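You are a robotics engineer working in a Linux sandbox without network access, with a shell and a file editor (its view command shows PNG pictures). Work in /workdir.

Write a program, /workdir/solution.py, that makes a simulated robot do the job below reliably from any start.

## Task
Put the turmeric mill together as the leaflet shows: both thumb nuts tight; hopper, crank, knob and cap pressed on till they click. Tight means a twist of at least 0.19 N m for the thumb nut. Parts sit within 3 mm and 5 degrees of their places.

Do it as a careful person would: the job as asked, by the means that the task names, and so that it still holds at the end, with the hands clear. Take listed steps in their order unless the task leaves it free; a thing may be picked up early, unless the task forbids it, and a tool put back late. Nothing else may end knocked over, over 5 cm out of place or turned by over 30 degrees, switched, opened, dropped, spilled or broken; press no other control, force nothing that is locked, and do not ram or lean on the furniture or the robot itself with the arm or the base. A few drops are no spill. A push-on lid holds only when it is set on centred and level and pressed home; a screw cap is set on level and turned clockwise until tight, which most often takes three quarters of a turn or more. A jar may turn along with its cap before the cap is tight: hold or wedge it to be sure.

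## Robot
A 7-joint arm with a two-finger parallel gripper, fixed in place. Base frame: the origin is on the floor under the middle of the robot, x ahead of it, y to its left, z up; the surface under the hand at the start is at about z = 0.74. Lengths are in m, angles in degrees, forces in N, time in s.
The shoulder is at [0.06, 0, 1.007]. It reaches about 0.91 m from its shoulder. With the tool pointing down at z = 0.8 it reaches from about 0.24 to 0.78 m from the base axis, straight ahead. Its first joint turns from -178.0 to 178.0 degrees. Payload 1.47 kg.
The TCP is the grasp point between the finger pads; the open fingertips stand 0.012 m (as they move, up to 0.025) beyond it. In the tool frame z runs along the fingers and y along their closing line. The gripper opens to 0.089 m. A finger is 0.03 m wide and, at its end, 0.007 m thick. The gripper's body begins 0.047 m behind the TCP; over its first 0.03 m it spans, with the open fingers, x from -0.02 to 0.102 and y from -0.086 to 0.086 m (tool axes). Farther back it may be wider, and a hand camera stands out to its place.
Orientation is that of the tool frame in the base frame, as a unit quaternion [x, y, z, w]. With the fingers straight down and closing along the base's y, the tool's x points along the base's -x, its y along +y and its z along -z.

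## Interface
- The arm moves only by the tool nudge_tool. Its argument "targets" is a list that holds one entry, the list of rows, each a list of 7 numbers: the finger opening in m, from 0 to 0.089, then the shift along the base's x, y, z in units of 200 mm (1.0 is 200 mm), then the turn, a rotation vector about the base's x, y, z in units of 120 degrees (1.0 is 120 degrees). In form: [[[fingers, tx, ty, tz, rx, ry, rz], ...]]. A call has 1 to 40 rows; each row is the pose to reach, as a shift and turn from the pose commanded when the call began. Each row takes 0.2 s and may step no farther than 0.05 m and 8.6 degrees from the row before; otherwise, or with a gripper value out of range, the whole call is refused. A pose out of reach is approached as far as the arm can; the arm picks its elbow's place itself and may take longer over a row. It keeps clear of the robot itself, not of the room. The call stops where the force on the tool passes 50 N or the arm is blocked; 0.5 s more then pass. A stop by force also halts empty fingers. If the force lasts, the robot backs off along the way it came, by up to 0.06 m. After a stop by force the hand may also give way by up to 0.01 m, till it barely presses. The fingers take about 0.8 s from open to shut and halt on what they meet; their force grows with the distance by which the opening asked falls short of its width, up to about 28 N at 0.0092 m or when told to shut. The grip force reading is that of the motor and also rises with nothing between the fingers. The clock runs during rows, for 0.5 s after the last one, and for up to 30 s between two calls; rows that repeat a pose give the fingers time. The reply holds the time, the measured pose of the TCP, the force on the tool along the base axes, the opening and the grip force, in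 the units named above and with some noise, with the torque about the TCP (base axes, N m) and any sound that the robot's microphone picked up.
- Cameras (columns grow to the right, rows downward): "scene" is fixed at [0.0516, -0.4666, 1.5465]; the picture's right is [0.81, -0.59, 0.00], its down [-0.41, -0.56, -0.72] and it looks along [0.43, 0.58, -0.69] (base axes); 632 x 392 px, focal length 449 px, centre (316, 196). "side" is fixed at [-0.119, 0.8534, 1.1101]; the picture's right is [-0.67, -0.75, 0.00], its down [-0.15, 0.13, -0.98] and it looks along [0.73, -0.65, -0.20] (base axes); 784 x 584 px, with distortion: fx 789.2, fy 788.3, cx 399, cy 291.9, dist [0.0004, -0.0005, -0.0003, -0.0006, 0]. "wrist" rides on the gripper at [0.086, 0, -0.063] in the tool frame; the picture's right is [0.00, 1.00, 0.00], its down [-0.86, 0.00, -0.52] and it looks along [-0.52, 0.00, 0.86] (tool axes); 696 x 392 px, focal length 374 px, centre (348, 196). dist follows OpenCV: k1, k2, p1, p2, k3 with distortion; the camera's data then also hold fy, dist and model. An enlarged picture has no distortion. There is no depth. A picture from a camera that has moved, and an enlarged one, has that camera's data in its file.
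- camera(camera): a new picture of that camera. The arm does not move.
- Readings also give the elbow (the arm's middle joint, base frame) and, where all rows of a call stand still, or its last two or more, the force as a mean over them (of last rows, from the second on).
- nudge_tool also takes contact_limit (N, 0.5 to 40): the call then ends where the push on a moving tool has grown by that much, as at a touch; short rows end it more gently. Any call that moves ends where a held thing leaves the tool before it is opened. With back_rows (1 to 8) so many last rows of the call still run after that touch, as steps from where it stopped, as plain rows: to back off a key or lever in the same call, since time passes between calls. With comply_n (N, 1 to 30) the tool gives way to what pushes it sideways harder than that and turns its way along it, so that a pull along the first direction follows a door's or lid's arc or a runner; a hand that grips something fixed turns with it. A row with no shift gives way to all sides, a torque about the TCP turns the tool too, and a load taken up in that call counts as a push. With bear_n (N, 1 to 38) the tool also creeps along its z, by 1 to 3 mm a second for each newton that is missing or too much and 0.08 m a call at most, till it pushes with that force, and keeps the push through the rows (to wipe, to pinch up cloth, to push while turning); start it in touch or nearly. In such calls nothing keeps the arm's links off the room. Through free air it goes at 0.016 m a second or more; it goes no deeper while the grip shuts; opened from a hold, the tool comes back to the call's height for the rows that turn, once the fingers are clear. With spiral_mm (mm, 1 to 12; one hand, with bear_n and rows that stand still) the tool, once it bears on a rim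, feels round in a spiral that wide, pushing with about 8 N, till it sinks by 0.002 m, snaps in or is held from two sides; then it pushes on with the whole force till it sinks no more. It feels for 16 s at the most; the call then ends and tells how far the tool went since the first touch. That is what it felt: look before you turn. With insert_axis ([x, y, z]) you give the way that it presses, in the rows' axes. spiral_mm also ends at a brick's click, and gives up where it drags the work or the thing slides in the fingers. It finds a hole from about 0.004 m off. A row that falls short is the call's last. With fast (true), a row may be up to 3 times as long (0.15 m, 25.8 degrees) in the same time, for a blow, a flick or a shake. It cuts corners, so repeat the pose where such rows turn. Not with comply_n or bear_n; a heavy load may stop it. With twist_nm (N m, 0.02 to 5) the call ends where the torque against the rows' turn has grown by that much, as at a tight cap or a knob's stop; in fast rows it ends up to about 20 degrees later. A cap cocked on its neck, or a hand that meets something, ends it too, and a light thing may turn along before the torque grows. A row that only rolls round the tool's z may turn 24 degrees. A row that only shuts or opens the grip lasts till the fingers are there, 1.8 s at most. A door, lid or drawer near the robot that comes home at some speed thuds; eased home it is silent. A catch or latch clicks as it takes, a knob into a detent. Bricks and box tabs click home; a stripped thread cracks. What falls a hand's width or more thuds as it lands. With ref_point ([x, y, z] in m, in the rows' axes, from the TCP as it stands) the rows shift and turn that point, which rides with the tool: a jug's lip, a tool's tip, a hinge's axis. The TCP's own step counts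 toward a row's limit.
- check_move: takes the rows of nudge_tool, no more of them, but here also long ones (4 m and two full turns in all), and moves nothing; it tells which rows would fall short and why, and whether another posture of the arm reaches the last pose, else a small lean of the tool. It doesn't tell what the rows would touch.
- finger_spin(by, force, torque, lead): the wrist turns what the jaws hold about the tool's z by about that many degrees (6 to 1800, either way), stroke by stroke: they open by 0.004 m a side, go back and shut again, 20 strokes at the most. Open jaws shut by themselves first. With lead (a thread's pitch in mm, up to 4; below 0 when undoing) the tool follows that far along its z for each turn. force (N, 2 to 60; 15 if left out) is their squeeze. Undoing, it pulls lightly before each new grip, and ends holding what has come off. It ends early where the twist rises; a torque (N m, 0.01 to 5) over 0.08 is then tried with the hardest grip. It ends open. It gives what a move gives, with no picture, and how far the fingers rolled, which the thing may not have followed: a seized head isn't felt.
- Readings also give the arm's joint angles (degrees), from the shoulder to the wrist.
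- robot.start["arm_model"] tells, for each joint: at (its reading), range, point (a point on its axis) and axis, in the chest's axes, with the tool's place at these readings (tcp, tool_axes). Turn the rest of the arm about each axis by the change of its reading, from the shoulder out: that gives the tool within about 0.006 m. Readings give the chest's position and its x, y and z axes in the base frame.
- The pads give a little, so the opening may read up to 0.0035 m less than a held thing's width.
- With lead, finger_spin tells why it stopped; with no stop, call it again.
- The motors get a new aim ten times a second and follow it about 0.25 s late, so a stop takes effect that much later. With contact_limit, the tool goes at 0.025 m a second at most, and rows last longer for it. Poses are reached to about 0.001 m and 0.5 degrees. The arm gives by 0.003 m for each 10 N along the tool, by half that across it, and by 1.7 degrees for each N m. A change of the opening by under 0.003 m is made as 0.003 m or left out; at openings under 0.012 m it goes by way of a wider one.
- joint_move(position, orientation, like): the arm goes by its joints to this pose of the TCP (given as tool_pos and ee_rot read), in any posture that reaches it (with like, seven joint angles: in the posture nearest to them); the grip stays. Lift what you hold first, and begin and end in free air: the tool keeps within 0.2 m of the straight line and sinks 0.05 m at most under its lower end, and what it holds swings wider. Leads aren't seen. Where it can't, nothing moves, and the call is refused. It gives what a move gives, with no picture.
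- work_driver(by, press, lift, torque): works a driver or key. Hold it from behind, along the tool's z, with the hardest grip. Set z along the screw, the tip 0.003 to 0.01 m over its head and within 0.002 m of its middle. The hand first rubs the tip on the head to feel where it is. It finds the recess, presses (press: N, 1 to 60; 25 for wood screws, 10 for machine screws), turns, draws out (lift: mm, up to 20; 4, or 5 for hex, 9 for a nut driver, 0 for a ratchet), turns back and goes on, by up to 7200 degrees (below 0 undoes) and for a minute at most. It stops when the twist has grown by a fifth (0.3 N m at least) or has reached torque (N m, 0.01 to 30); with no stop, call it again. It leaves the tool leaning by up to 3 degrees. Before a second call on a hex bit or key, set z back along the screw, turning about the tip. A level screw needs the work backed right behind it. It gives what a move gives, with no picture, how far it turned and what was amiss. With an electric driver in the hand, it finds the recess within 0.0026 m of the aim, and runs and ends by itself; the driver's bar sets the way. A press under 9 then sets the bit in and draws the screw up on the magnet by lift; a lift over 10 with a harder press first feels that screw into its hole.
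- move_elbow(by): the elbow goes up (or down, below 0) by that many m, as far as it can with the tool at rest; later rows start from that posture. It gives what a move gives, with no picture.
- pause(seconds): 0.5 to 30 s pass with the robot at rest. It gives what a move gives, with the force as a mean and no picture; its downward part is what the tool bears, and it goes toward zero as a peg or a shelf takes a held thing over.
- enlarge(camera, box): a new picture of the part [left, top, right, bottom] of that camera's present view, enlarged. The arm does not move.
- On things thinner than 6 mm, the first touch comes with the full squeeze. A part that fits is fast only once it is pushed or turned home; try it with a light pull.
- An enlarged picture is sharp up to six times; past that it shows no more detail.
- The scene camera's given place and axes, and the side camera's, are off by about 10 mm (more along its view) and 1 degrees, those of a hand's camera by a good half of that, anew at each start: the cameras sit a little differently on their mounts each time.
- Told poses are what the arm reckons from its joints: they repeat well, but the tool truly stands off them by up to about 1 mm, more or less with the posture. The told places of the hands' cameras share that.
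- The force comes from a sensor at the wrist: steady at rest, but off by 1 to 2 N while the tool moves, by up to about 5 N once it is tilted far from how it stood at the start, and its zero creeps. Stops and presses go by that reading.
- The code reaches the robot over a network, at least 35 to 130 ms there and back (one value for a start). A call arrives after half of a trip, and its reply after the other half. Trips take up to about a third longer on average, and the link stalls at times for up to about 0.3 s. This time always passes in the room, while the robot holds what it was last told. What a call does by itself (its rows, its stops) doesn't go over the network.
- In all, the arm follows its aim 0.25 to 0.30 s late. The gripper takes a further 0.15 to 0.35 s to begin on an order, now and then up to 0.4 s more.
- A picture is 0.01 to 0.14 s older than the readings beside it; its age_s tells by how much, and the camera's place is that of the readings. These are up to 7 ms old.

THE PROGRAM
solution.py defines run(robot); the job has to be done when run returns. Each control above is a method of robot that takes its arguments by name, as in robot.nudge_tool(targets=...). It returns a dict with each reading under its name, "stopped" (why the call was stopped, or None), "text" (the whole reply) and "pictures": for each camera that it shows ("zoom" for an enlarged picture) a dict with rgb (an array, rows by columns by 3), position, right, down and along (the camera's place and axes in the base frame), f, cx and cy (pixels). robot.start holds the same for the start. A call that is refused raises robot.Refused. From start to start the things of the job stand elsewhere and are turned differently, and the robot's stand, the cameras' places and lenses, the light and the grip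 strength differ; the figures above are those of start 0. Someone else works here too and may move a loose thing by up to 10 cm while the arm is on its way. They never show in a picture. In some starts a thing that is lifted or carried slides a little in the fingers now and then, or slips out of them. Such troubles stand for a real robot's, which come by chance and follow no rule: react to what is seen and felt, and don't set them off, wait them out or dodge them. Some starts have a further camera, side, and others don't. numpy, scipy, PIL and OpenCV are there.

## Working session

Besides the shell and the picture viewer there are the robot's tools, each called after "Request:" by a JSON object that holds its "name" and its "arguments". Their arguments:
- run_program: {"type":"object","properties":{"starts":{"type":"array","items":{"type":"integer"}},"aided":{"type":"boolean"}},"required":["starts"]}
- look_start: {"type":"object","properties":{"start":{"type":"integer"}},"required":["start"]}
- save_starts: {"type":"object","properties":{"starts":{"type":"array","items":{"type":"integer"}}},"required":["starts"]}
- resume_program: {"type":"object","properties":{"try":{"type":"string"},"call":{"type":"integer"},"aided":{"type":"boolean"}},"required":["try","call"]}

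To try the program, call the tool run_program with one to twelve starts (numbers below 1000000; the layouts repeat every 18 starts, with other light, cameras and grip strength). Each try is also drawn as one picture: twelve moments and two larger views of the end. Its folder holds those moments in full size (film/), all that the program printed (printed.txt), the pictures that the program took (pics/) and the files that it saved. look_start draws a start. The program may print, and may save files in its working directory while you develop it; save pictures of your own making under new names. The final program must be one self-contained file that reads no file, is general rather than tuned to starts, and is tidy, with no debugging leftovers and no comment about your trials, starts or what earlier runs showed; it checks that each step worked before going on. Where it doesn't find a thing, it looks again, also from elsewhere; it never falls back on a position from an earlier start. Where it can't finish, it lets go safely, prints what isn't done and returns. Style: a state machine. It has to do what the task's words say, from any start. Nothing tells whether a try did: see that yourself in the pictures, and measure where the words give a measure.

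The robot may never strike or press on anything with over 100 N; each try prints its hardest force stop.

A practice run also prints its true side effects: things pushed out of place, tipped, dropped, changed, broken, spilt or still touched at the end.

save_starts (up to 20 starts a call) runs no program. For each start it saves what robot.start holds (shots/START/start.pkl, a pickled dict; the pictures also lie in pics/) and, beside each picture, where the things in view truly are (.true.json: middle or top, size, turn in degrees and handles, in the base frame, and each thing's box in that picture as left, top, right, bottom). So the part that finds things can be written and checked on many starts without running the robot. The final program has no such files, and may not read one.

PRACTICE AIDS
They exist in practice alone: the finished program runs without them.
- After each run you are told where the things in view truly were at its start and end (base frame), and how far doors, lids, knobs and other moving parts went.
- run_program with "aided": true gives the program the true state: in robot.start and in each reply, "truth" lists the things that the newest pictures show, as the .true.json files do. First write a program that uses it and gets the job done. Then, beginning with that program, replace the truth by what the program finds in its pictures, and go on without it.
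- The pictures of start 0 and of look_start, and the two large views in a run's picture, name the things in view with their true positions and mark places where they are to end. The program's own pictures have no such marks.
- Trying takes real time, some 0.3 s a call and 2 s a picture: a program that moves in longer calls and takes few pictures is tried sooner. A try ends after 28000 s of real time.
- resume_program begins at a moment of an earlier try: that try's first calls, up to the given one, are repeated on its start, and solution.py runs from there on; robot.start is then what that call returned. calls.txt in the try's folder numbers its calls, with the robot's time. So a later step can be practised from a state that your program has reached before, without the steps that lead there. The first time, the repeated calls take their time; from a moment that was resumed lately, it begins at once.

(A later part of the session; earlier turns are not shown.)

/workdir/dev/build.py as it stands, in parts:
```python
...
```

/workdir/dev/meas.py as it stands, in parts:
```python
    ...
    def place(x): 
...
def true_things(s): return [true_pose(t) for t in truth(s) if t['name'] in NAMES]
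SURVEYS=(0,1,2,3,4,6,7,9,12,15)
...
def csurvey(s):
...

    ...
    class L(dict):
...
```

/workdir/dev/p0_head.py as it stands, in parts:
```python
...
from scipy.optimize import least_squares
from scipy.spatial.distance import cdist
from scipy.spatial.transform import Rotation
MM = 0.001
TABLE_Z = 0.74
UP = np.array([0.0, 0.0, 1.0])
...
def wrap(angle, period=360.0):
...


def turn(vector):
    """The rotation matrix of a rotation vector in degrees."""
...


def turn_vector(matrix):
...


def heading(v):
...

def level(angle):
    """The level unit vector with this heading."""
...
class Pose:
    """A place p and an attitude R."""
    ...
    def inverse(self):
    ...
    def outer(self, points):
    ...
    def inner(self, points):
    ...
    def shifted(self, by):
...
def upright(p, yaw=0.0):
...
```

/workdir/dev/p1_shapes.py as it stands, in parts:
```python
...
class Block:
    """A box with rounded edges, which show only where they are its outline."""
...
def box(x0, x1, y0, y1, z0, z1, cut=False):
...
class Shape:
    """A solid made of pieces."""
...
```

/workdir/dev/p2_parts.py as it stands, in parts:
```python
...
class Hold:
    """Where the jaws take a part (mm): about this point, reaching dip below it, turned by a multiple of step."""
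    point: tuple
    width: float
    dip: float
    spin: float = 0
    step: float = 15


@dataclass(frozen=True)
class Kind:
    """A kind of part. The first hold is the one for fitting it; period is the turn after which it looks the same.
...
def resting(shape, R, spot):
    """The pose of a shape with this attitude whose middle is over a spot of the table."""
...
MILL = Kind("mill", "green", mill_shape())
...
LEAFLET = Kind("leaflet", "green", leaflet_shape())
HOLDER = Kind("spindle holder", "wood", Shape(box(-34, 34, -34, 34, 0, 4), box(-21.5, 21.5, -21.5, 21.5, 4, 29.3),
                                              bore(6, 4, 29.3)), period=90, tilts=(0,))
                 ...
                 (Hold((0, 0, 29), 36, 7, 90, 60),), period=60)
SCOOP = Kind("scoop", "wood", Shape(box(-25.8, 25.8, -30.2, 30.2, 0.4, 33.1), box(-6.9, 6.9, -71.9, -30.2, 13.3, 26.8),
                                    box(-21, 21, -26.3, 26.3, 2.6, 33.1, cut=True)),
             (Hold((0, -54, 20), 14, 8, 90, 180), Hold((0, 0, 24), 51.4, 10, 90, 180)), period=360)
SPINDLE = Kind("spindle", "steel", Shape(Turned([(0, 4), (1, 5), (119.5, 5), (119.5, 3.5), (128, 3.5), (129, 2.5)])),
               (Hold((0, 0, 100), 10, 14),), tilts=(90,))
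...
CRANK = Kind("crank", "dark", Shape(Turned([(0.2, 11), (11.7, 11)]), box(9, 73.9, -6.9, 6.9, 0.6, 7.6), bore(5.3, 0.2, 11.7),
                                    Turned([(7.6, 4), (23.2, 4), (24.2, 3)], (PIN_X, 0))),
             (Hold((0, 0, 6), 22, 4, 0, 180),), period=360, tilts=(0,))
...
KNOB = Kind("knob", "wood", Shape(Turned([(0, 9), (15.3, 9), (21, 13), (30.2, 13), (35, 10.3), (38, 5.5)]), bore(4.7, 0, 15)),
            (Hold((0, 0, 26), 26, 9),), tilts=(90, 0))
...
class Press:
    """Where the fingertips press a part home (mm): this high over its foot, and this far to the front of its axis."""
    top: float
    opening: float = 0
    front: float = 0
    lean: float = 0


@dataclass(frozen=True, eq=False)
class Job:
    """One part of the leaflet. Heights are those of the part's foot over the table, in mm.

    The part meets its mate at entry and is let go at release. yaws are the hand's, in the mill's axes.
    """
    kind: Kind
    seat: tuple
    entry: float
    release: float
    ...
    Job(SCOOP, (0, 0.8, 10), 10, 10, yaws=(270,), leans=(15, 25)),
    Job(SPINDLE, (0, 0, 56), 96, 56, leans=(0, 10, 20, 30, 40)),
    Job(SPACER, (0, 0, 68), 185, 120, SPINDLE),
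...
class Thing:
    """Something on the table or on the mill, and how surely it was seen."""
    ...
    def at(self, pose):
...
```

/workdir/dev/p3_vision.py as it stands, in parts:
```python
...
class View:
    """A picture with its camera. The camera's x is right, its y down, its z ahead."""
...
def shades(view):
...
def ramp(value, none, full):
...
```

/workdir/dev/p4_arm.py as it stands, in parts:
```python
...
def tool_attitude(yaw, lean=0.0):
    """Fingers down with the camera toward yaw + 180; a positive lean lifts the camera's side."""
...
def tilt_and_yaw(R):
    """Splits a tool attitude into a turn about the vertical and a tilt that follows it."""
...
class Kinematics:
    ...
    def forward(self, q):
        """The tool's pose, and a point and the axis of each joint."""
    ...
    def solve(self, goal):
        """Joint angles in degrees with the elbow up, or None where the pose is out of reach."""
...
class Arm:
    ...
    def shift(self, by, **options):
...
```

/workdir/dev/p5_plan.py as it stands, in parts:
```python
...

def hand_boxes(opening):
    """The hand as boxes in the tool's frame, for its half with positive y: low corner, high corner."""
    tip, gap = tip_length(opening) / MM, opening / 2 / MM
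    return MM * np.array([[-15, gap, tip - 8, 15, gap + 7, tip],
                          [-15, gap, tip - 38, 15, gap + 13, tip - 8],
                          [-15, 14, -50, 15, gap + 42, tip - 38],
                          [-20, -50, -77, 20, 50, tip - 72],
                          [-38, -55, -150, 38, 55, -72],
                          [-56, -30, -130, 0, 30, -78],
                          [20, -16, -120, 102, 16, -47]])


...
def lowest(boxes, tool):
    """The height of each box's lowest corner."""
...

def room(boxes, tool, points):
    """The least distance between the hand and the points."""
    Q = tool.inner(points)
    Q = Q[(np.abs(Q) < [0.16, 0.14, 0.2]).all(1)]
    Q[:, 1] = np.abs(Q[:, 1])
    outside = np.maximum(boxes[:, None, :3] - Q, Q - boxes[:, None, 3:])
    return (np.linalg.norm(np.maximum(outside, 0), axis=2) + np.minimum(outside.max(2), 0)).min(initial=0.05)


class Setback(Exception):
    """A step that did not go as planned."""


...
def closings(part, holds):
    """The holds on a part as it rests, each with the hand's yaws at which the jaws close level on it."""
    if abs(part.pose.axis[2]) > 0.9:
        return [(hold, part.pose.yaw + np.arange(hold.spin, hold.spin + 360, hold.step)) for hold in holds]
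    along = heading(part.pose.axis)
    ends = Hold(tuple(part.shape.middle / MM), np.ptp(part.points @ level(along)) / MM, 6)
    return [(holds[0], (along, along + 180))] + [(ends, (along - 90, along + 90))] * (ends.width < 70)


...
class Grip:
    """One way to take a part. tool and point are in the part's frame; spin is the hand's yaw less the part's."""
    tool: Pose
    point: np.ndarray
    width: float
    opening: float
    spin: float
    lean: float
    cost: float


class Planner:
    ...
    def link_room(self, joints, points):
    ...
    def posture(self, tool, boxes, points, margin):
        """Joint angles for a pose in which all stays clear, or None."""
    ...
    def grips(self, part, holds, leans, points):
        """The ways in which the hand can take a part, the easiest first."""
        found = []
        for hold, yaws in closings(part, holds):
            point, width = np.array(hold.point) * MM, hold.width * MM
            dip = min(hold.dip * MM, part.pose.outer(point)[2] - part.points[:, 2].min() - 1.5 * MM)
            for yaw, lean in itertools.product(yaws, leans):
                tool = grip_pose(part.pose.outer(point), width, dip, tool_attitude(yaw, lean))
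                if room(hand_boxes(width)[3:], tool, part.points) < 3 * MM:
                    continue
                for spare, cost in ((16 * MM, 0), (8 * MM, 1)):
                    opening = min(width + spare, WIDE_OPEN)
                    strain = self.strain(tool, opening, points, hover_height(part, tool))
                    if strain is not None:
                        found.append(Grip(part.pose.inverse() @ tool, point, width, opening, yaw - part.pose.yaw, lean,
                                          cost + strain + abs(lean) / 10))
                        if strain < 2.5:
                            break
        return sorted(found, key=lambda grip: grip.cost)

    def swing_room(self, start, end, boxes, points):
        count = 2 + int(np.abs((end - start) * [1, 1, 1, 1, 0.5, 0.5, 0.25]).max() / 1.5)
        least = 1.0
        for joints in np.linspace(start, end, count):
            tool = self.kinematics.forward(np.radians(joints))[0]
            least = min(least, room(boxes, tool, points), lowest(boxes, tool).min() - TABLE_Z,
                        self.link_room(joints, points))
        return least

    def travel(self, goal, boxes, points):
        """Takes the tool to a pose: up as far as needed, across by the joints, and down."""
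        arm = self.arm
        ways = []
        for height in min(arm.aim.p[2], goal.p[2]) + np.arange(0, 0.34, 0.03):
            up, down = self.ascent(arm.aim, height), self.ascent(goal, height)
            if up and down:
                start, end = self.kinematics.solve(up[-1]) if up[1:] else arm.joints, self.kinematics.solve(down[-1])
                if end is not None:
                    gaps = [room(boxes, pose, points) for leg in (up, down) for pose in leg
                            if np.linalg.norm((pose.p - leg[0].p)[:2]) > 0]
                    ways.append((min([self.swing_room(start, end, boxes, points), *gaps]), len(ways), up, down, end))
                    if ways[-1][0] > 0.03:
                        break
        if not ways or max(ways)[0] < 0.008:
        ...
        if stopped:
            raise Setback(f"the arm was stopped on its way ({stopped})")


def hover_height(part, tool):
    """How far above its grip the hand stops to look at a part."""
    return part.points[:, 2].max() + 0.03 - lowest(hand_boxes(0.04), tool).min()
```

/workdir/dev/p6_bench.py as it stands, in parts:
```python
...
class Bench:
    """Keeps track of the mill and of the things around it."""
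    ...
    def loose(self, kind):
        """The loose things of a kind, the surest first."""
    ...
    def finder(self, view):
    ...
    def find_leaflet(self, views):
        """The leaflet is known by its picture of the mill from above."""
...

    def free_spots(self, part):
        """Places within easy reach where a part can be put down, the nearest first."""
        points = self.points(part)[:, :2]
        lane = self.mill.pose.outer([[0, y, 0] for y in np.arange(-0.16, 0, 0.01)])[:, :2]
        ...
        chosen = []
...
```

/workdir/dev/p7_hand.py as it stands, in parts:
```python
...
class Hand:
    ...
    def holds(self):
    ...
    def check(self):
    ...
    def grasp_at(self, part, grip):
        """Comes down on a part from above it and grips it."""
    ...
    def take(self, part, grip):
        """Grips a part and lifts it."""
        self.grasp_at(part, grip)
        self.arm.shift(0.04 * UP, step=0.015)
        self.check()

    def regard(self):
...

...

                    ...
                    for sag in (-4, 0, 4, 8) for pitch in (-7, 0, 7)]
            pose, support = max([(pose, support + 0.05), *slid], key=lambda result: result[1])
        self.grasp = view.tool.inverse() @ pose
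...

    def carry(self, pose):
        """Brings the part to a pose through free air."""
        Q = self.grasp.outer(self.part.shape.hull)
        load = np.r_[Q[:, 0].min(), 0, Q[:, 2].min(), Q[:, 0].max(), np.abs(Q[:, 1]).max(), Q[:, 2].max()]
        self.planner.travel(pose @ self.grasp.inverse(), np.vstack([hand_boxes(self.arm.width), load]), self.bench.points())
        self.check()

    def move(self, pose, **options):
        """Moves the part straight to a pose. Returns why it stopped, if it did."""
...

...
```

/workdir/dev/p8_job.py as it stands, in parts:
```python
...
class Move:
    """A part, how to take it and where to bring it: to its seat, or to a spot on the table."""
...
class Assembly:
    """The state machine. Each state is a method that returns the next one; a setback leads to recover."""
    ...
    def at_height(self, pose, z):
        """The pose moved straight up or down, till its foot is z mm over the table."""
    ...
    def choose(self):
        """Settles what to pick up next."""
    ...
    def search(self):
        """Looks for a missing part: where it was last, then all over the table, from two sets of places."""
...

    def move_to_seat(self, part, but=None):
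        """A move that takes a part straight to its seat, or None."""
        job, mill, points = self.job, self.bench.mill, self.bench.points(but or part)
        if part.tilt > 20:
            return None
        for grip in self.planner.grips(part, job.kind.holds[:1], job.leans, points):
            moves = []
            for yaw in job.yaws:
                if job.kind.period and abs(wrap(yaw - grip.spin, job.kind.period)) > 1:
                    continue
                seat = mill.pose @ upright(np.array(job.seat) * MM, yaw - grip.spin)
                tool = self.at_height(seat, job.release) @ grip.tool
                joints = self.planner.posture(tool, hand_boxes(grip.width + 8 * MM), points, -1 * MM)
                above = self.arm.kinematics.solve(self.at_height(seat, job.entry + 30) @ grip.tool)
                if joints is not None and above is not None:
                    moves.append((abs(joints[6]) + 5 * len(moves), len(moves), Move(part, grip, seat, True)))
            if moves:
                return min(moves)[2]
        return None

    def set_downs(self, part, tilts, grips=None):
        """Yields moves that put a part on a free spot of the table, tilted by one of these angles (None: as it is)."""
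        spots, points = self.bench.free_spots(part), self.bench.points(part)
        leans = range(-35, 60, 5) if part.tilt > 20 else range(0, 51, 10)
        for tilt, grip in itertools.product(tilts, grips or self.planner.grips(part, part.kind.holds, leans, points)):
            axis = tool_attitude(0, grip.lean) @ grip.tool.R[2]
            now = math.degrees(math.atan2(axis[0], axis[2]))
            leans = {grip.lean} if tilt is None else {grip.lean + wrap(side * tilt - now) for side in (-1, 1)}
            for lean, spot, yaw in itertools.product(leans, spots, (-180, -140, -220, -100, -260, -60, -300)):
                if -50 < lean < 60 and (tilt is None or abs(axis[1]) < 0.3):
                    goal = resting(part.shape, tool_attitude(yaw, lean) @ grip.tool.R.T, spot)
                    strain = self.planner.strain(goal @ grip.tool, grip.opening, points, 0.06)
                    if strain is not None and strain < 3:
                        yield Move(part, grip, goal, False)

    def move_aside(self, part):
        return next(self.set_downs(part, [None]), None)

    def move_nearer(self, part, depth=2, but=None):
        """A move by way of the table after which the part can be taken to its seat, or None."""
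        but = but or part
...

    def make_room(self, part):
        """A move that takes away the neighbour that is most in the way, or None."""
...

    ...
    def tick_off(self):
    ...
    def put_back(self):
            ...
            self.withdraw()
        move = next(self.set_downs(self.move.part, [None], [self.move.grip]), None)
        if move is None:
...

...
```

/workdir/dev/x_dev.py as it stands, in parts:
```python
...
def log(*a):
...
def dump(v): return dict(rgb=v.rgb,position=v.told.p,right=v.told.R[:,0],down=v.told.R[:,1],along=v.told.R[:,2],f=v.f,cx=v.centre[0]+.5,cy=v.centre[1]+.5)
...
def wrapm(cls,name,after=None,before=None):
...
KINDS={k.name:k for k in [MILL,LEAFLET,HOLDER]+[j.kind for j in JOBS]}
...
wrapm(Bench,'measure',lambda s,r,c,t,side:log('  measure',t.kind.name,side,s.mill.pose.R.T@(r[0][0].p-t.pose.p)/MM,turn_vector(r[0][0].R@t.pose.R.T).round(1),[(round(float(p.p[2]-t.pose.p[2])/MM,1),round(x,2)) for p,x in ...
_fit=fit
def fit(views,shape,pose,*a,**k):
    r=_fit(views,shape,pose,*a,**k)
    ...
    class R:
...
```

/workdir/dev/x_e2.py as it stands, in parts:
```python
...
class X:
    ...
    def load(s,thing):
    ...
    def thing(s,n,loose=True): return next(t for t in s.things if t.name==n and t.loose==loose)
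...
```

View /workdir/pics/m1.png

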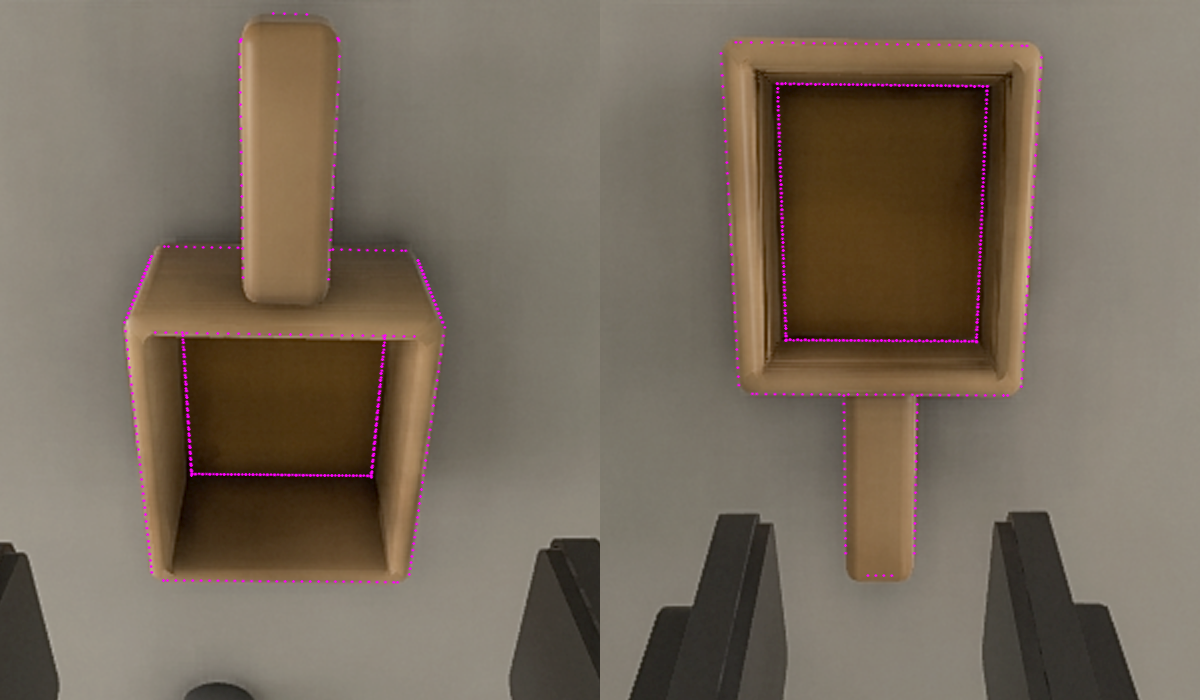

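```bash
cd /workdir && python3 - <<'E'
def sub(f,a,b,n=1):
    s=open(f).read(); assert s.count(a)>=1,(f,a); open(f,'w').write(s.replace(a,b) if n==0 else s.replace(a,b,n))
def cut(f,a,b,new):
    s=open(f).read(); i=s.index(a); j=s.index(b,i) if b else len(s); open(f,'w').write(s[:i]+new+s[j:])
f='dev/p2_parts.py'
cut(f,'SCOOP = Kind(','             (Hold((0, -54','''SCOOP = Kind("scoop", "wood", Shape(Block(-26.1, -21.2, -30, 30, 0, 33.6, 2), Block(21.2, 26.1, -30, 30, 0, 33.6, 2),
                                    Block(-26.1, 26.1, -30, -26, 0, 33.6, 2), Block(-26.1, 26.1, 26, 30, 0, 33.6, 2),
                                    Block(-7.1, 7.1, -72.2, -28, 12.8, 26.9, 3.5), box(-21.2, 21.2, -26, 26, 2, 2.4)),
''')
sub(f,'Job(SPINDLE, (0, 0, 56), 96, 56, leans=(0, 10, 20, 30, 40)),','Job(SPINDLE, (0, 0, 56), 96, 56, yaws=(0, 180, 270), leans=(0, 10, 20, 30, 40)),')
sub('dev/p0_head.py','from scipy.spatial.distance','from scipy.spatial import cKDTree\nfrom scipy.spatial.distance')

f='dev/p5_plan.py'
cut(f,'def room(','class Setback','''def box_gap(boxes, Q):
    """The least distance between boxes and points, up to 0.05 m; negative for a point inside."""
    outside = np.maximum(boxes[:, None, :3] - Q, Q - boxes[:, None, 3:])
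    return (np.linalg.norm(np.maximum(outside, 0), axis=2) + np.minimum(outside.max(2), 0)).min(initial=0.05)


def room(boxes, tool, points):
    """The least distance between the hand and the points."""
    Q = tool.inner(points)
    Q = Q[(np.abs(Q) < [0.16, 0.14, 0.2]).all(1)]
    Q[:, 1] = np.abs(Q[:, 1])
    return box_gap(boxes, Q)


def clearance(tool, boxes, points, load):
    """How near the hand and its load (a shape and its pose in the hand, or None) come to the points or the table."""
    gap = min(room(boxes, tool, points), lowest(boxes, tool).min() - TABLE_Z)
    if load:
        shape, pose = load[0], tool @ load[1]
        gap = min(gap, box_gap(np.r_[shape.low, shape.high][None], pose.inner(points)),
                  pose.outer(shape.hull)[:, 2].min() - TABLE_Z)
    return gap


''')
sub(f,'''    return [(holds[0], (along, along + 180))] + [(ends, (along - 90, along + 90))] * (ends.width < 70)
''','''    sideways = [(ends, (along - 90, along + 90))] if ends.width < 70 else []
    return [(holds[0], (along, along + 180)), *sideways]
''')
sub(f,'''    """One way to take a part. tool and point are in the part's frame; spin is the hand's yaw less the part's."""''','''    """One way to take a part. tool and point are in the part's frame."""''')
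sub(f,'''    spin: float
    lean: float
    cost: float
''','''    lean: float
    cost: float

    def leans_for(self, tilt):
        """The hand's leans at which the part's axis has this tilt (None: the one it had when it was taken)."""
        axis = tool_attitude(0, self.lean) @ self.tool.R[2]
        if tilt is None:
            return [self.lean]
        now = math.degrees(math.atan2(axis[0], axis[2]))
        leans = {round(self.lean + wrap(side * tilt - now), 1) for side in (-1, 1)}
        return [lean for lean in leans if -50 < lean < 60 and abs(axis[1]) < 0.3]
''')
sub(f,'''                        found.append(Grip(part.pose.inverse() @ tool, point, width, opening, yaw - part.pose.yaw, lean,
                                          cost + strain + abs(lean) / 10))''','''                        cost += strain + abs(lean) / 10
                        found.append(Grip(part.pose.inverse() @ tool, point, width, opening, lean, cost))''')
cut(f,'    def swing_room(','    def travel(','''    def swing_room(self, start, end, boxes, points, load):
        count = 2 + int(np.abs((end - start) * [1, 1, 1, 1, 0.5, 0.5, 0.25]).max() / 1.5)
        least = 1.0
        for joints in np.linspace(start, end, count):
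            tool = self.kinematics.forward(np.radians(joints))[0]
            least = min(least, clearance(tool, boxes, points, load), self.link_room(joints, points))
        return least

''')
sub(f,'def travel(self, goal, boxes, points):','def travel(self, goal, boxes, points, load=None):')
sub(f,'''                    gaps = [room(boxes, pose, points) for leg in (up, down) for pose in leg
                            if np.linalg.norm((pose.p - leg[0].p)[:2]) > 0]
                    ways.append((min([self.swing_room(start, end, boxes, points), *gaps]), len(ways), up, down, end))
''','''                    gaps = [clearance(pose, boxes, points, load) for leg in (up, down) for pose in leg
                            if np.linalg.norm((pose.p - leg[0].p)[:2]) > 0]
                    gap = min([self.swing_room(start, end, boxes, points, load), *gaps])
                    ways.append((gap, len(ways), up, down, end))
''')
sub(f,'''            raise Setback(f"the arm was stopped on its way ({stopped})")

''','''            raise Setback(f"the arm was stopped on its way ({stopped})")

    @staticmethod
    def routes(start, goal, points):
        """Corners of ways between two places: up, across by way of a bend, up or down, and across again.

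        Those come first that stay low and over bare table, where a fall does the least harm.
        """
        routes = []
        for z in start[2] + np.array([0, 0.03, 0.07, 0.12]):
            around = [goal + reach * level(angle) for reach in (0.11, 0.15) for angle in range(0, 360, 30)]
            for stage in around if goal[2] > z + 0.03 else [goal]:
                for aside in (0, 0.06, -0.06, 0.14, -0.14, 0.24, -0.24):
                    bend = (start + stage) / 2 + aside * level(heading(stage - start) + 90)
                    routes.append([start, *([x, y, z] for x, y, _ in (start, bend, stage)), stage, goal])
        routes = np.array(routes)
        legs = np.diff(routes, axis=1)
        marks = routes[:, :-1, None] + legs[:, :, None] * np.linspace(0.05, 0.95, 8)[:, None]
        crowded = ramp(cKDTree(points[::3, :2]).query(marks[..., :2])[0], 0.06, 0.02)
        harm = ((marks[..., 2] - TABLE_Z) * (1 + 3 * crowded)).mean(2) * np.linalg.norm(legs, axis=2)
        return routes[np.argsort(harm.sum(1))]

    def rows_along(self, corners, start, goal):
        """Poses along a route. The hand turns on the way across, in the sense that its last joint allows."""
        yaws = [tilt_and_yaw(pose.R)[1] for pose in (start, goal)]
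        middles = [heading(pose.p - self.kinematics.shoulder) - 180 for pose in (start, goal)]
        first, last = (middle + wrap(yaw - middle) for yaw, middle in zip(yaws, middles))
        tilt = turn_vector(turn([0, 0, first - last]) @ goal.R @ start.R.T)
        lengths = np.linalg.norm(np.diff(corners, axis=0), axis=1)
        shares = [0, 0, (lengths[1] + MM) / (lengths[1] + lengths[2] + 2 * MM), 1, 1, 1]
        rows = []
        for k, length in enumerate(lengths):
            angle = (shares[k + 1] - shares[k]) * (abs(last - first) + np.linalg.norm(tilt))
            count = math.ceil(max(length / 0.025, angle / 8))
            for gone in [*np.linspace(0, 1, count + 1)[1:], 1] if count else []:
                share = shares[k] + gone * (shares[k + 1] - shares[k])
                rows.append(Pose(corners[k] + gone * (corners[k + 1] - corners[k]),
                                 turn([0, 0, share * (last - first)]) @ turn(share * tilt) @ start.R))
        return rows

    def passable(self, rows, boxes, points, load):
        """Whether the arm can follow the rows with everything clear. It may start and end in a narrow place."""
        ends = [(pose.p, clearance(pose, boxes, points, load) - MM) for pose in (self.arm.aim, rows[-1])]
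        for pose in rows:
            margin = min(0.015, *(gap + max(np.linalg.norm(pose.p - p) - 0.07, 0) / 4 for p, gap in ends))
            if clearance(pose, boxes, points, load) < margin:
                return False
        before = self.arm.joints
        for pose in rows:
            joints = self.kinematics.solve(pose)
            if joints is None or abs(joints[6] - before[6]) > 90 or self.link_room(joints, points) < 0.01:
                return False
            before = joints
        return True

    def convey(self, goal, boxes, points, load):
        """Takes the tool and its load to a pose by the safest route that is open, else high over everything."""
        arm = self.arm
        for corners in self.routes(arm.aim.p, goal.p, points)[:400]:
            rows = self.rows_along(corners, arm.aim, goal)
            if self.passable(rows, boxes, points, load):
                stopped = arm.send(rows)
                if stopped:
                    raise Setback(f"the arm was stopped on its way ({stopped})")
                break
        if np.any(np.array(arm.aim.gap(goal)) > (MM, 1)):
            self.travel(goal, boxes, points, load)

''')

f='dev/p7_hand.py'
cut(f,'    def carry(','    def move(','''    def carry(self, pose):
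        """Brings the part to a pose through free air."""
        self.planner.convey(pose @ self.grasp.inverse(), hand_boxes(self.arm.width), self.bench.points(),
                            (self.part.shape, self.grasp))
        self.check()

''')
sub(f,'''        """Grips a part and lifts it."""
        self.grasp_at(part, grip)
        self.arm.shift(0.04 * UP, step=0.015)
''','''        """Grips a part and lifts it over the things that lie about."""
        self.grasp_at(part, grip)
        tops = [thing.points[:, 2].max() for thing in self.bench.things if thing.loose and thing.kind is not SPINDLE]
        rise = max([self.bench.table_z + 0.025, *tops]) + 0.012 - part.points[:, 2].min()
        self.arm.shift(max(rise, 0.03) * UP, step=0.015)
''')
sub(f,'pose, support = max([(pose, support + 0.05), *slid], key=lambda result: result[1])','pose, support = max([(pose, max(support + 0.06, 0.5)), *slid], key=lambda result: result[1])')

f='dev/p8_job.py'
cut(f,'    def move_to_seat(','    def make_room(','''    def move_to_seat(self, part, but=None):
        """A move that takes a part straight to its seat, or None. Only the spindle is turned upright on the way."""
        job, mill, points = self.job, self.bench.mill, self.bench.points(but or part)
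        if part.tilt > 20 and part.kind is not SPINDLE:
            return None
        for grip in self.planner.grips(part, job.kind.holds[:1], job.leans if part.tilt < 20 else ALL_LEANS, points):
            moves = []
            for yaw, lean in itertools.product(job.yaws, grip.leans_for(0)):
                spin = Pose(R=tool_attitude(yaw, lean) @ grip.tool.R.T).yaw
                if job.kind.period and abs(wrap(spin, job.kind.period)) > 3:
                    continue
                seat = mill.pose @ upright(np.array(job.seat) * MM, spin - wrap(spin, job.kind.period or 1))
                tool = self.at_height(seat, job.release) @ grip.tool
                joints = self.planner.posture(tool, hand_boxes(grip.width + 8 * MM), points, -1 * MM)
                above = self.arm.kinematics.solve(self.at_height(seat, job.entry + 30) @ grip.tool)
                if joints is not None and above is not None:
                    moves.append((abs(joints[6]) + 100 * len(moves) * (yaw == 270), len(moves), Move(part, grip, seat, True)))
            if moves:
                return min(moves)[2]
        return None

    def set_downs(self, part, tilt, grips=None, but=None):
        """Yields moves that put a part on a free spot of the table with this tilt (None: as it is)."""
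        spots, points = self.bench.free_spots(part, but or part), self.bench.points(but or part)
        leans = ALL_LEANS if part.tilt > 20 else range(0, 51, 10)
        for grip in grips or self.planner.grips(part, part.kind.holds, leans, points):
            for lean, spot, yaw in itertools.product(grip.leans_for(tilt), spots, (-180, -140, -220, -100, -260, -60, -300)):
                goal = resting(part.shape, tool_attitude(yaw, lean) @ grip.tool.R.T, spot)
                strain = self.planner.strain(goal @ grip.tool, grip.opening, points, 0.06)
                if strain is not None and strain < 3:
                    yield Move(part, grip, goal, False)

    def move_aside(self, part):
        return next(self.set_downs(part, None), None)

    def move_nearer(self, part, depth=2, but=None):
        """A move by way of the table after which the part is easily taken to its seat, or None."""
        but = but or part
        lower = sorted(tilt for tilt in {0, *part.kind.tilts} if tilt < part.tilt - 20 and part.kind is not SPINDLE)
        for tilt in (*lower, None):
            found = []
            for move in itertools.islice(self.set_downs(part, tilt, but=but), 14):
                after = part.at(move.goal)
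                then = self.move_to_seat(after, but) or (depth and after.tilt > 20 and self.move_nearer(after, depth - 1, but))
                if then:
                    found.append((then.grip.cost - abs(then.grip.lean) / 10, len(found), move))
                    if found[-1][0] < 1.2 or len(found) > 5 or not then.to_seat:
                        break
            if found:
                return min(found)[2]
        return None

''')
sub(f,'self.set_downs(self.move.part, [None], [self.move.grip])','self.set_downs(self.move.part, None, [self.move.grip])')
sub('dev/p5_plan.py','def hand_boxes(','ALL_LEANS = range(-40, 60, 5)\n\n\ndef hand_boxes(')
f='dev/p6_bench.py'
sub(f,'def free_spots(self, part):','def free_spots(self, part, but):')
sub(f,'points = self.points(part)[:, :2]','points = self.points(but)[:, :2]')
f='dev/x_dev.py'
sub(f,"_fit=fit\n","""def _pass(s,r,c,rows,*a):
    LAST['tried']=LAST.get('tried',0)+1
    if r: log('  route',LAST.pop('tried'),len(rows),'z',round((rows[len(rows)//3].p[2]-TABLE_Z)*1000),'cpu',time.process_time()-LAST['t0'])
wrapm(Planner,'passable',_pass); wrapm(Planner,'convey',before=lambda s,*a:LAST.update(t0=time.process_time(),tried=0))
wrapm(Planner,'travel',before=lambda s,g,b,p,load=None:load and log('  HIGH carry',LAST.get('tried')))
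_fit=fit
""")
E
cat > dev/t_plan.py <<'E'
# offline: plan every move of a layout with true places, on a kinematic stand-in
exec(open('/workdir/dev/meas.py').read())
import time,json,glob
class Fk:
    class Refused(Exception): pass
    def __init__(s,n): s.start=pickle.load(open(f'/workdir/shots/{n}/start.pkl','rb'))
def setup(n):
    s=Assembly(Fk(n)); b=s.bench; arm=s.arm
    M=pickle.load(open('/workdir/dev/mills.pkl','rb'))
    if n not in M: return None
    b.mill=Thing(MILL,upright(M[n][0],-90),loose=False); b.things=[b.mill,Thing(LEAFLET,Pose(*M[n][1]),loose=False)]+[Thing(KINDS[k],p) for k,p in true_things(n)]
    b.things+=[Thing(HOLDER,t.pose.shifted(-.004*UP)) for t in b.things if t.kind is SPINDLE]
    def goto(p):
        q=arm.kinematics.solve(p); assert q is not None
        arm.aim=p; arm.reading=dict(arm.reading,stopped=None); arm.reading['joint angles']=q
    def send(rows,**k): goto(rows[-1]); s.rows=rows
    arm.send=send; arm.swing=lambda g,j:(goto(g),s.notes.append('SWING'))[0]; s.goto=goto
    return s
def play(s,out):
    b=s.bench; k=0
    while s.todo and k<30:
        k+=1; t=time.time(); s.notes=[]
        try: s.choose()
        except Setback as e: out.append('FAIL '+str(e)); return
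        m=s.move; t1=time.time(); part=m.part; b.things.remove(part)
        tops=[th.points[:,2].max() for th in b.things if th.loose and th.kind is not SPINDLE]
        try: s.goto((part.pose@m.grip.tool).shifted(UP*max(.03,max([.765,*tops])+.012-part.points[:,2].min())))
        except AssertionError: s.notes.append('NOLIFT'); s.goto(part.pose@m.grip.tool)
        g=m.goal.shifted(.015*UP) if not m.to_seat else m.goal.shifted(-.076*b.mill.pose.R[:,1]+.012*UP) if part.kind is SCOOP else s.at_height(m.goal,s.job.entry+14)
        try: s.planner.convey(g@m.grip.tool,hand_boxes(m.grip.width),b.points(),(part.shape,m.grip.tool.inverse()))
        except Setback as e: s.notes.append(str(e))
        z=round((s.rows[len(s.rows)//3].p[2]-.74)*1000)
        out.append(f"{part.kind.name[:5]}{'' if m.to_seat else '>T%d'%round(part.at(m.goal).tilt)}(L{m.grip.lean} c{m.grip.cost:.1f} z{z}{' %.0fs'%(t1-t) if t1-t>3 else ''}{' r%.0fs'%(time.time()-t1) if time.time()-t1>3 else ''}){' '.join(s.notes)}")
        part.pose=m.goal; b.things.append(part)
        if m.to_seat: part.loose=False; s.tick_off()
if __name__=='__main__':
    for n in map(int,sys.argv[1:]):
        s=setup(n); out=[]
        if s: play(s,out); print(n,' '.join(out),flush=True)
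E
cat > /tmp/a.py <<'E'
exec(open('/workdir/dev/meas.py').read())
M={}
class A: pass
for n in SURVEYS:
    views=csurvey(n); b=Bench(None,None)
    b.table_shade=np.median(np.vstack([shades(v)[60:260:4,150:550:4].reshape(-1,3) for v in views[:6]]),0)
    found=[c for v in views[:6] for c in b.finder(v).search(MILL.shape,MILL.colour,Pose(),range(-98,-81,8),on_bench)]
    b.mill=Thing(MILL,max(found,key=lambda c:c[0])[1],loose=False); b.things=[b.mill]; b.find_leaflet(views[:6]); L=b.things[-1]
    M[n]=(b.mill.pose.p,(L.pose.p,L.pose.R)); print(n,b.mill.pose.p.round(3),L.kind.name,L.pose.p.round(2),end='; ')
pickle.dump(M,open('/workdir/dev/mills.pkl','wb'))
E
python3 /tmp/a.py; (python3 dev/t_plan.py 0 1 2 3 4 > /tmp/p1.txt 2>&1 & OMP_NUM_THREADS=1 python3 dev/t_plan.py 6 7 9 12 15 > /tmp/p2.txt 2>&1; wait); cat /tmp/p1.txt /tmp/p2.txt
```

```text
0 [0.618 0.125 0.74 ] leaflet [0.82 0.36 0.74]; 1 [0.619 0.125 0.74 ] leaflet [0.8  0.33 0.74]; 2 [0.618 0.075 0.74 ] leaflet [0.81 0.31 0.74]; 3 [ 0.618 -0.025  0.74 ] leaflet [0.78 0.25 0.74]; 4 [0.618 0.075 0.74 ] leaflet [0.82 0.3  0.74]; 6 [0.668 0.025 0.74 ] leaflet [0.78 0.29 0.74]; 7 [0.618 0.075 0.74 ] leaflet [0.75 0.39 0.74]; 9 [0.617 0.074 0.74 ] leaflet [0.79 0.31 0.74]; 12 [0.618 0.125 0.74 ] leaflet [0.75 0.34 0.74]; 15 [0.669 0.175 0.74 ] leaflet [0.84 0.39 0.74]; 0 ring (L10 c1.4 z175) crank>T0(L0 c0.9 z83) scoop(L15 c3.1 z96) spind(L0 c0.4 z269 r6s)SWING space(L10 c1.4 z85) cone (L0 c2.1 z98) auger(L0 c0.4 z84) hoppe(L10 c1.4 z165) bridg(L0 c1.8 z68) bush(L0 c0.4 z77) thumb>T0(L20 c4.2 z76) thumb(L0 c0.5 z72) thumb(L0 c0.4 z142) finen(L0 c0.4 z68) crank(L0 c0.8 z69) cap(L0 c0.4 z70) knob>T90(L0 c2.3 z73) knob>T0(L-35 c6.1 z147)SWING knob(L0 c0.4 z204)
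1 ring (L10 c1.4 z225 r4s) bush>T0(L0 c0.9 z92) scoop(L15 c2.9 z96) spind(L10 c1.4 z239) space(L0 c0.4 z83) cone (L20 c2.5 z102) auger(L0 c0.4 z84) hoppe(L0 c0.4 z163) bridg(L0 c1.4 z138) bush(L0 c0.5 z77) thumb(L0 c1.0 z72) thumb>T0(L10 c1.4 z74) thumb(L0 c0.4 z72) finen(L0 c1.2 z68) crank(L0 c0.5 z69) cap(L0 c0.4 z70) knob>T0(L-35 c4.6 z195) knob(L0 c0.5 z84)
2 ring (L10 c2.6 z225) auger>T0(L0 c1.8 z84) bush>T0(L0 c0.5 z92) cap>T0(L0 c1.4 z84) scoop>T0(L0 c0.7 z93) scoop(L15 c2.5 z96) spind(L0 c0.4 z237 r5s) space(L20 c2.4 z87) cone (L0 c0.4 z98) auger(L0 c0.4 z84) hoppe(L0 c0.4 z93) bridg(L0 c0.4 z68) bush(L0 c0.5 z77) thumb(L0 c0.4 z72) thumb(L0 c1.0 z72) finen(L0 c0.4 z68) crank>T0(L40 c5.8 z106)SWING crank(L0 c0.5 z69) cap(L0 c0.5 z140) knob>T0(L-35 c4.5 z195) knob(L0 c0.4 z84)
3 ring (L0 c1.0 z222) scoop(L15 c2.9 z96) spind(L0 c0.4 z237) space(L0 c0.4 z83) cone (L0 c1.4 z98) auger(L0 c0.4 z84) hoppe(L0 c0.4 z93) bridg(L0 c0.9 z68) bush(L0 c0.6 z77) thumb(L0 c0.4 z72) thumb(L0 c0.4 z72) finen(L10 c1.4 z70) cap>T0(L20 c2.5 z73) cap>T0(L0 c0.4 z70) cap>T0(L0 c0.4 z70) cap>T0(L0 c0.4 z70) cap>T0(L0 c0.4 z70) cap>T0(L0 c0.4 z70) cap>T0(L0 c0.4 z70) cap>T0(L0 c0.4 z70) cap>T0(L0 c0.4 z70) cap>T0(L0 c0.4 z70) cap>T0(L0 c0.4 z70) cap>T0(L0 c0.4 z70) cap>T0(L0 c0.4 z70) cap>T0(L0 c0.4 z70) cap>T0(L0 c0.4 z70) cap>T0(L0 c0.4 z70) cap>T0(L0 c0.4 z70) cap>T0(L0 c0.4 z70)
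4 ring (L0 c1.2 z102) scoop>T0(L0 c0.7 z67)NOLIFT scoop(L15 c2.6 z96) spind(L10 c1.4 z239 r5s) space(L0 c0.8 z131) cone (L0 c0.4 z98) auger(L0 c2.3 z84) hoppe(L0 c0.9 z93) bridg>T0(L40 c4.8 z72) bridg(L0 c0.6 z68) bush(L0 c0.6 z77) thumb(L0 c0.6 z72) thumb(L0 c0.4 z72) finen(L0 c0.5 z68) crank(L0 c2.0 z136) cap(L0 c0.4 z70) knob>T90(L-20 c3.3 z77 5s) knob>T90(L0 c0.5 z73 4s) knob>T90(L0 c0.5 z73 4s) knob>T90(L0 c0.5 z73 5s) knob>T90(L0 c0.5 z73 5s) knob>T90(L0 c0.5 z73 5s) knob>T90(L0 c0.5 z73 5s) knob>T90(L0 c0.5 z73 5s) knob>T90(L0 c0.5 z73 5s) knob>T90(L0 c0.5 z73 5s) knob>T90(L0 c0.5 z73 5s) knob>T90(L0 c0.5 z73 5s) knob>T90(L0 c0.5 z73 5s) knob>T90(L0 c0.5 z73 5s)
6 ring (L0 c0.5 z102) bridg>T0(L0 c0.9 z83) scoop(L15 c2.9 z96) spind(L0 c0.4 z237) space(L0 c0.6 z83) cone (L0 c0.4 z98) auger(L0 c1.1 z154) hoppe>T0(L30 c3.4 z98) hoppe(L0 c0.4 z93) bridg(L0 c0.5 z68) bush(L0 c0.4 z197 r3s) thumb>T0(L10 c1.4 z74) thumb>T0(L40 c4.5 z64)SWING thumb(L0 c0.4 z72) thumb(L0 c0.4 z72) finen(L10 c1.4 z70) crank(L0 c0.9 z69) cap(L0 c0.6 z70) knob>T0(L-35 c4.9 z75) knob(L0 c0.4 z84)
7 ring (L0 c0.8 z222) scoop(L15 c3.0 z96) spind(L0 c0.4 z237 r4s) space(L0 c1.0 z83) cone (L0 c0.4 z98) auger(L20 c2.4 z88) hoppe(L0 c0.4 z93) bridg(L0 c1.2 z113) bush(L0 c0.4 z77) thumb(L0 c0.4 z72) thumb(L0 c0.8 z72) finen(L0 c0.4 z68) crank(L0 c0.5 z69) cap>T0(L30 c3.4 z74) cap(L0 c0.4 z70) knob>T0(L-35 c5.0 z75) knob(L0 c0.8 z84)
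9 ring (L20 c2.6 z106) crank>T0(L0 c1.1 z83) scoop(L15 c2.6 z96) spind(L10 c1.4 z271 r6s)SWING space(L0 c0.4 z83) cone (L0 c0.4 z98) auger(L0 c1.8 z84) hoppe(L10 c1.4 z125) bridg(L0 c1.0 z68) bush(L0 c0.4 z147) thumb>T0(L10 c3.9 z74) thumb(L0 c0.4 z72) thumb(L0 c0.4 z72) finen(L0 c1.2 z68) crank(L0 c0.4 z139) cap(L0 c0.5 z70) knob>T0(L-35 c4.5 z195) knob(L0 c0.4 z84)
12 ring (L10 c1.6 z225) bridg>T0(L0 c0.9 z83) scoop(L15 c2.0 z96) spind(L0 c0.4 z269 r6s)SWING space(L0 c0.4 z83) cone (L0 c0.8 z98) auger(L0 c0.4 z84) hoppe(L0 c0.6 z163) bridg(L0 c1.0 z68) bush(L0 c0.4 z77) thumb(L0 c0.7 z72) thumb(L0 c0.4 z72) finen(L0 c0.4 z68) crank(L0 c0.7 z69) cap(L0 c0.5 z70) knob>T0(L-35 c4.5 z144)SWING knob(L0 c0.4 z84)
15 ring (L0 c0.6 z102) thumb>T0(L0 c0.9 z87) scoop(L15 c2.8 z96) spind(L20 c2.4 z241 r4s) space(L0 c0.4 z83) cone (L10 c1.4 z100) auger(L0 c0.4 z84) hoppe(L10 c1.5 z125) bridg(L0 c0.5 z68) bush(L0 c0.8 z122) thumb(L0 c0.4 z72) thumb(L0 c0.4 z72) finen(L0 c0.4 z68) crank(L0 c1.1 z69) cap(L0 c0.4 z70) knob>T0(L-35 c4.4 z104)SWING knob(L0 c0.4 z84)
```

```bash
cd /workdir && python3 - <<'E'
def sub(f,a,b,n=1):
    s=open(f).read(); assert s.count(a)>=1,(f,a); open(f,'w').write(s.replace(a,b) if n==0 else s.replace(a,b,n))
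sub('dev/p5_plan.py','margin = min(0.015, ','margin = min(0.012, ')
E
cat > /tmp/a.py <<'E'
exec(open('/workdir/dev/t_plan.py').read().split("if __name__")[0])
import collections
def ff(s,upto):
    b=s.bench
    while s.job.kind is not upto:
        t=b.loose(s.job.kind)[0]; t.pose=b.mill.pose@upright(np.array(s.job.seat)*MM); t.loose=False; s.tick_off()
s=setup(3); ff(s,CRANK); b=s.bench; c=b.loose(CRANK)[0]; print('crank',c.pose.p.round(3),c.pose.yaw,b.mill.pose.inner(c.points).min(0).round(3),b.mill.pose.inner(c.points).max(0).round(3))
print([(g.lean,round(g.cost,1)) for g in s.planner.grips(c,CRANK.holds,ALL_LEANS,b.points(c))])
for n in (1,2,12,15):
    s=setup(n); ff(s,KNOB); b=s.bench; k=b.loose(KNOB)[0]; s.notes=[]; s.choose(); m=s.move
    t0=k.pose@m.grip.tool; t1=m.goal@m.grip.tool
    print(n,k.pose.p.round(2),round(heading(k.pose.axis)),m.grip.lean,'->',m.goal.p.round(2),s.arm.kinematics.solve(t0).round(),s.arm.kinematics.solve(t1).round(),tilt_and_yaw(t1.R))
    b.things.remove(k); s.goto(t0.shifted(.04*UP)); P=s.planner; goal=t1.shifted(.015*UP); pts=b.points(); boxes=hand_boxes(.026); load=(KNOB.shape,m.grip.tool.inverse())
    for corners in P.routes(s.arm.aim.p,goal.p,pts)[:2]:
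        rows=P.rows_along(corners,s.arm.aim,goal); Q=[P.kinematics.solve(r) for r in rows]
        print('  ',[round(clearance(r,boxes,pts,load)*1000) for r in rows],[None if q is None else round(P.link_room(q,pts)*1000) for q in Q])
E
python3 /tmp/a.py
```

```text
crank [ 0.823 -0.336  0.74 ] 63.0 [0.242 0.194 0.001] [0.322 0.244 0.025]
[]
1 [ 0.46 -0.16  0.75] -156 -35 -> [ 0.43 -0.17  0.74] [-32.   9.   0. 148.  86.  28.  44.] [ -38.    9.    0.  159.  135.   45. -169.] (array([ 7.36071391e-15, -5.50000000e+01,  0.00000000e+00]), -180.0)
   [40, 40, 40, 39, 38, 37, 36, 35, 35, 34, 33, 33, 33, 32, 32, 32, 32, 32, 32, 33, 33, 33, 34, 34, 35, 36, 37, 38, 39, 40, 41, 43, 44, 44, 29, 15, 15] [155, 160, 163, 167, 170, 172, 175, 177, 178, 179, 180, 180, 180, 180, 179, 178, 178, 176, 174, 172, 169, 166, 163, 159, 155, 151, None, None, None, 130, 124, 118, 111, 111, 97, 82, 82]
   [50, 50, 50, 50, 50, 50, 50, 50, 50, 50, 50, 50, 50, 50, 50, 50, 50, 50, 50, 50, 50, 50, 50, 50, 50, 50, 50, 50, 50, 50, 50, 50, 50, 50, 50, 50, 50, 50, 35, 15, 15] [166, 181, 181, 185, 190, 193, 197, 200, 202, 205, 207, 208, 209, 210, 210, 210, 210, 209, 208, 208, 206, 204, 202, 199, 196, 193, 189, 185, 181, None, None, None, 160, 154, 148, 141, 141, 122, 102, 82, 82]
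2 [ 0.75 -0.2   0.75] -148 -35 -> [ 0.62 -0.18  0.74] [-24.  50.   0.  84.  51.  37.  85.] [ -22.   29.    0.  124.  143.   31. -160.] (array([ 8.96324227e-15, -5.50000000e+01,  0.00000000e+00]), -180.0)
   [40, 40, 40, 39, 38, 37, 36, 35, 34, 34, 33, 33, 32, 32, 32, 32, 32, 32, 33, 33, 33, 34, 35, 36, 36, 37, 39, 40, 41, 43, 44, 44, 29, 15, 15] [156, 160, 164, 168, 171, 173, 176, 177, 179, 180, 174, 164, 154, 143, 133, 133, 123, 114, 106, 100, 97, 96, 97, 101, 82, 116, 126, 131, 125, 118, 111, 111, 97, 82, 82]
   [40, 40, 40, 39, 38, 37, 36, 35, 34, 34, 33, 33, 32, 32, 32, 32, 32, 32, 33, 33, 33, 34, 35, 36, 36, 37, 39, 40, 41, 43, 44, 44, 29, 15, 15] [156, 160, 164, 168, 171, 173, 176, 174, 163, 151, 139, 126, 113, 99, 84, 84, 76, 69, 63, 60, 59, 61, 66, 74, 69, 97, 111, 127, 125, 118, 111, 111, 97, 82, 82]
12 [ 0.8  -0.08  0.75] 124 -35 -> [ 0.65 -0.06  0.74] [  2.  54.   0.  76. -48.  40. -87.] [-11.  42.   0. 135. -11. -53.   1.] (array([ 5.84548059e-15, -5.50000000e+01,  0.00000000e+00]), -180.0)
   [40, 40, 40, 39, 37, 36, 35, 35, 34, 33, 33, 32, 32, 32, 32, 32, 32, 33, 33, 34, 34, 35, 36, 37, 38, 40, 41, 42, 44, 44, 29, 15, 15] [49, 58, 67, 75, 83, 90, 94, 97, 100, 103, 104, 106, 107, 107, 107, 108, 108, 108, 108, 108, 108, 107, 107, 107, 107, 106, 107, 107, 108, 108, 94, 79, 79]
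   [40, 40, 40, 39, 37, 36, 35, 35, 34, 33, 33, 32, 32, 32, 32, 32, 32, 33, 33, 34, 34, 35, 36, 37, 38, 40, 41, 42, 44, 44, 29, 15, 15] [50, 60, 70, 81, 90, 100, 110, 120, 127, 134, 141, 148, 155, 161, 161, 159, 157, 154, 150, 146, 141, 136, 131, 126, 122, 117, 113, 110, 108, 108, 94, 79, 79]
15 [ 0.7  -0.17  0.75] 98 -35 -> [ 0.64 -0.12  0.74] [ -3.  47.   0.  86. -47.  50. -69.] [-22.  43.   0. 134. -23. -52.   2.] (array([ 6.59209218e-15, -5.50000000e+01,  0.00000000e+00]), -180.0)
   [40, 40, 39, 38, 37, 35, 34, 34, 33, 33, 32, 32, 32, 32, 32, 33, 33, 34, 35, 36, 37, 39, 40, 42, 44, 44, 29, 15, 15] [97, 110, 124, 136, 148, 158, 167, 177, 180, 180, 179, 178, 178, 176, 173, 169, 165, 160, 155, 149, 142, 135, 128, 120, 108, 108, 94, 79, 79]
   [40, 40, 39, 38, 37, 35, 34, 34, 33, 33, 32, 32, 32, 32, 32, 33, 33, 34, 35, 36, 37, 39, 40, 42, 44, 44, 29, 15, 15] [100, 119, 137, 154, 170, 177, 179, 180, 180, 180, 179, 178, 178, 176, 173, 169, 165, 160, 155, 149, 142, 135, 128, 120, 108, 108, 94, 79, 79]
```

```bash
cd /workdir && cat > /tmp/a.py <<'E'
exec(open('/workdir/dev/meas.py').read())
M=pickle.load(open('/workdir/dev/mills.pkl','rb'))
for n in range(18):
    if n in M: continue
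    st=pickle.load(open(f'/workdir/shots/{n}/start.pkl','rb')); b=Bench(None,None)
    views=[View(st['pictures']['scene'],Pose())]; views[0].tool=Pose([0,0,5])
    b.table_shade=np.median(shades(views[0])[150:350:4,250:550:4].reshape(-1,3),0)
    found=[c for v in views for c in b.finder(v).search(MILL.shape,MILL.colour,Pose(),range(-98,-81,8),on_bench)]
    b.mill=Thing(MILL,max(found,key=lambda c:c[0])[1],loose=False); b.things=[b.mill]; b.find_leaflet(views); L=b.things[-1]
    p=b.mill.pose.p; q=np.array([.618+.05*round((p[0]-.618)/.05),.025+.05*round((p[1]-.025)/.05),.74])
    M[n]=(q,(L.pose.p+q-p,L.pose.R) if L.kind is LEAFLET else (q+[.19,.24,.002],M[0][1][1])); print(n,p.round(3),L.kind.name,M[n][1][0].round(2),end='; ')
pickle.dump(M,open('/workdir/dev/mills.pkl','wb'))
print()
import collections
R=collections.defaultdict(list)
for n in range(18):
    for k,p in true_things(n):
        t=Thing(KINDS[k],p); d=t.middle-[.06,0,0]; r=np.hypot(*d[:2])
        R[k].append(f'{r*100:.0f}'+(f'/{abs(wrap(p.yaw-heading(d),180)):.0f}' if k in('bridge','crank','scoop') and r>.66 else ''))
for k,v in R.items(): print(k,' '.join(v))
E
python3 /tmp/a.py
```

```text
5 [0.616 0.029 0.74 ] leaflet [0.75 0.31 0.74]; 8 [0.612 0.089 0.74 ] leaflet [0.75 0.22 0.74]; 10 [ 0.621 -0.044  0.74 ] leaflet [0.8  0.22 0.74]; 11 [0.614 0.079 0.74 ] leaflet [0.82 0.33 0.74]; 13 [0.665 0.01  0.74 ] leaflet [0.86 0.24 0.74]; 14 [0.603 0.128 0.74 ] leaflet [0.78 0.33 0.74]; 16 [0.62  0.003 0.74 ] leaflet [0.81 0.28 0.74]; 17 [0.629 0.02  0.74 ] leaflet [0.83 0.27 0.74]; 
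scoop 53 44 69/53 48 70/48 53 40 39 63 61 59 59 63 62 59 62 62 65
ring burr 72 73 56 62 58 38 66 55 79 77 38 39 73 55 46 69 38 54
spindle 69 71 68 55 72 59 62 64 57 74 54 68 69 72 76 77 74 59
spacer 74 64 78 67 47 67 70 36 50 53 50 79 54 61 67 66 56 37
cone burr 61 77 62 32 49 71 67 50 44 47 64 45 66 74 71 76 65 62
auger 42 58 48 52 57 65 69 77 38 63 64 74 67 51 56 49 41 44
bridge 33 68/55 59 65 84/27 50 46 66 41 71/89 53 48 41 65 73/76 44 53 58
bush 44 48 44 40 43 45 66 69 53 51 67 39 48 74 48 50 44 70
fineness ring 56 34 70 75 60 58 76 57 44 34 52 61 44 81 40 52 74 64
hopper 74 53 52 69 37 81 83 52 66 74 73 61 71 44 50 75 68 74
thumb nut 66 51 68 75 46 36 61 54 68 67 65 65 75 86 42 58 59 66 65 61 78 74 74 45 53 51 73 53 67 36 54 52 42 80 47 50
crank 46 47 61 84/85 45 71/84 59 50 40 44 38 42 64 62 70/87 37 81/48 71/40
knob 49 41 71 47 51 68 72 37 33 64 52 44 73 71 61 66 58 45
cap 67 68 47 78 59 68 40 84 47 58 67 66 71 42 49 45 67 55
```

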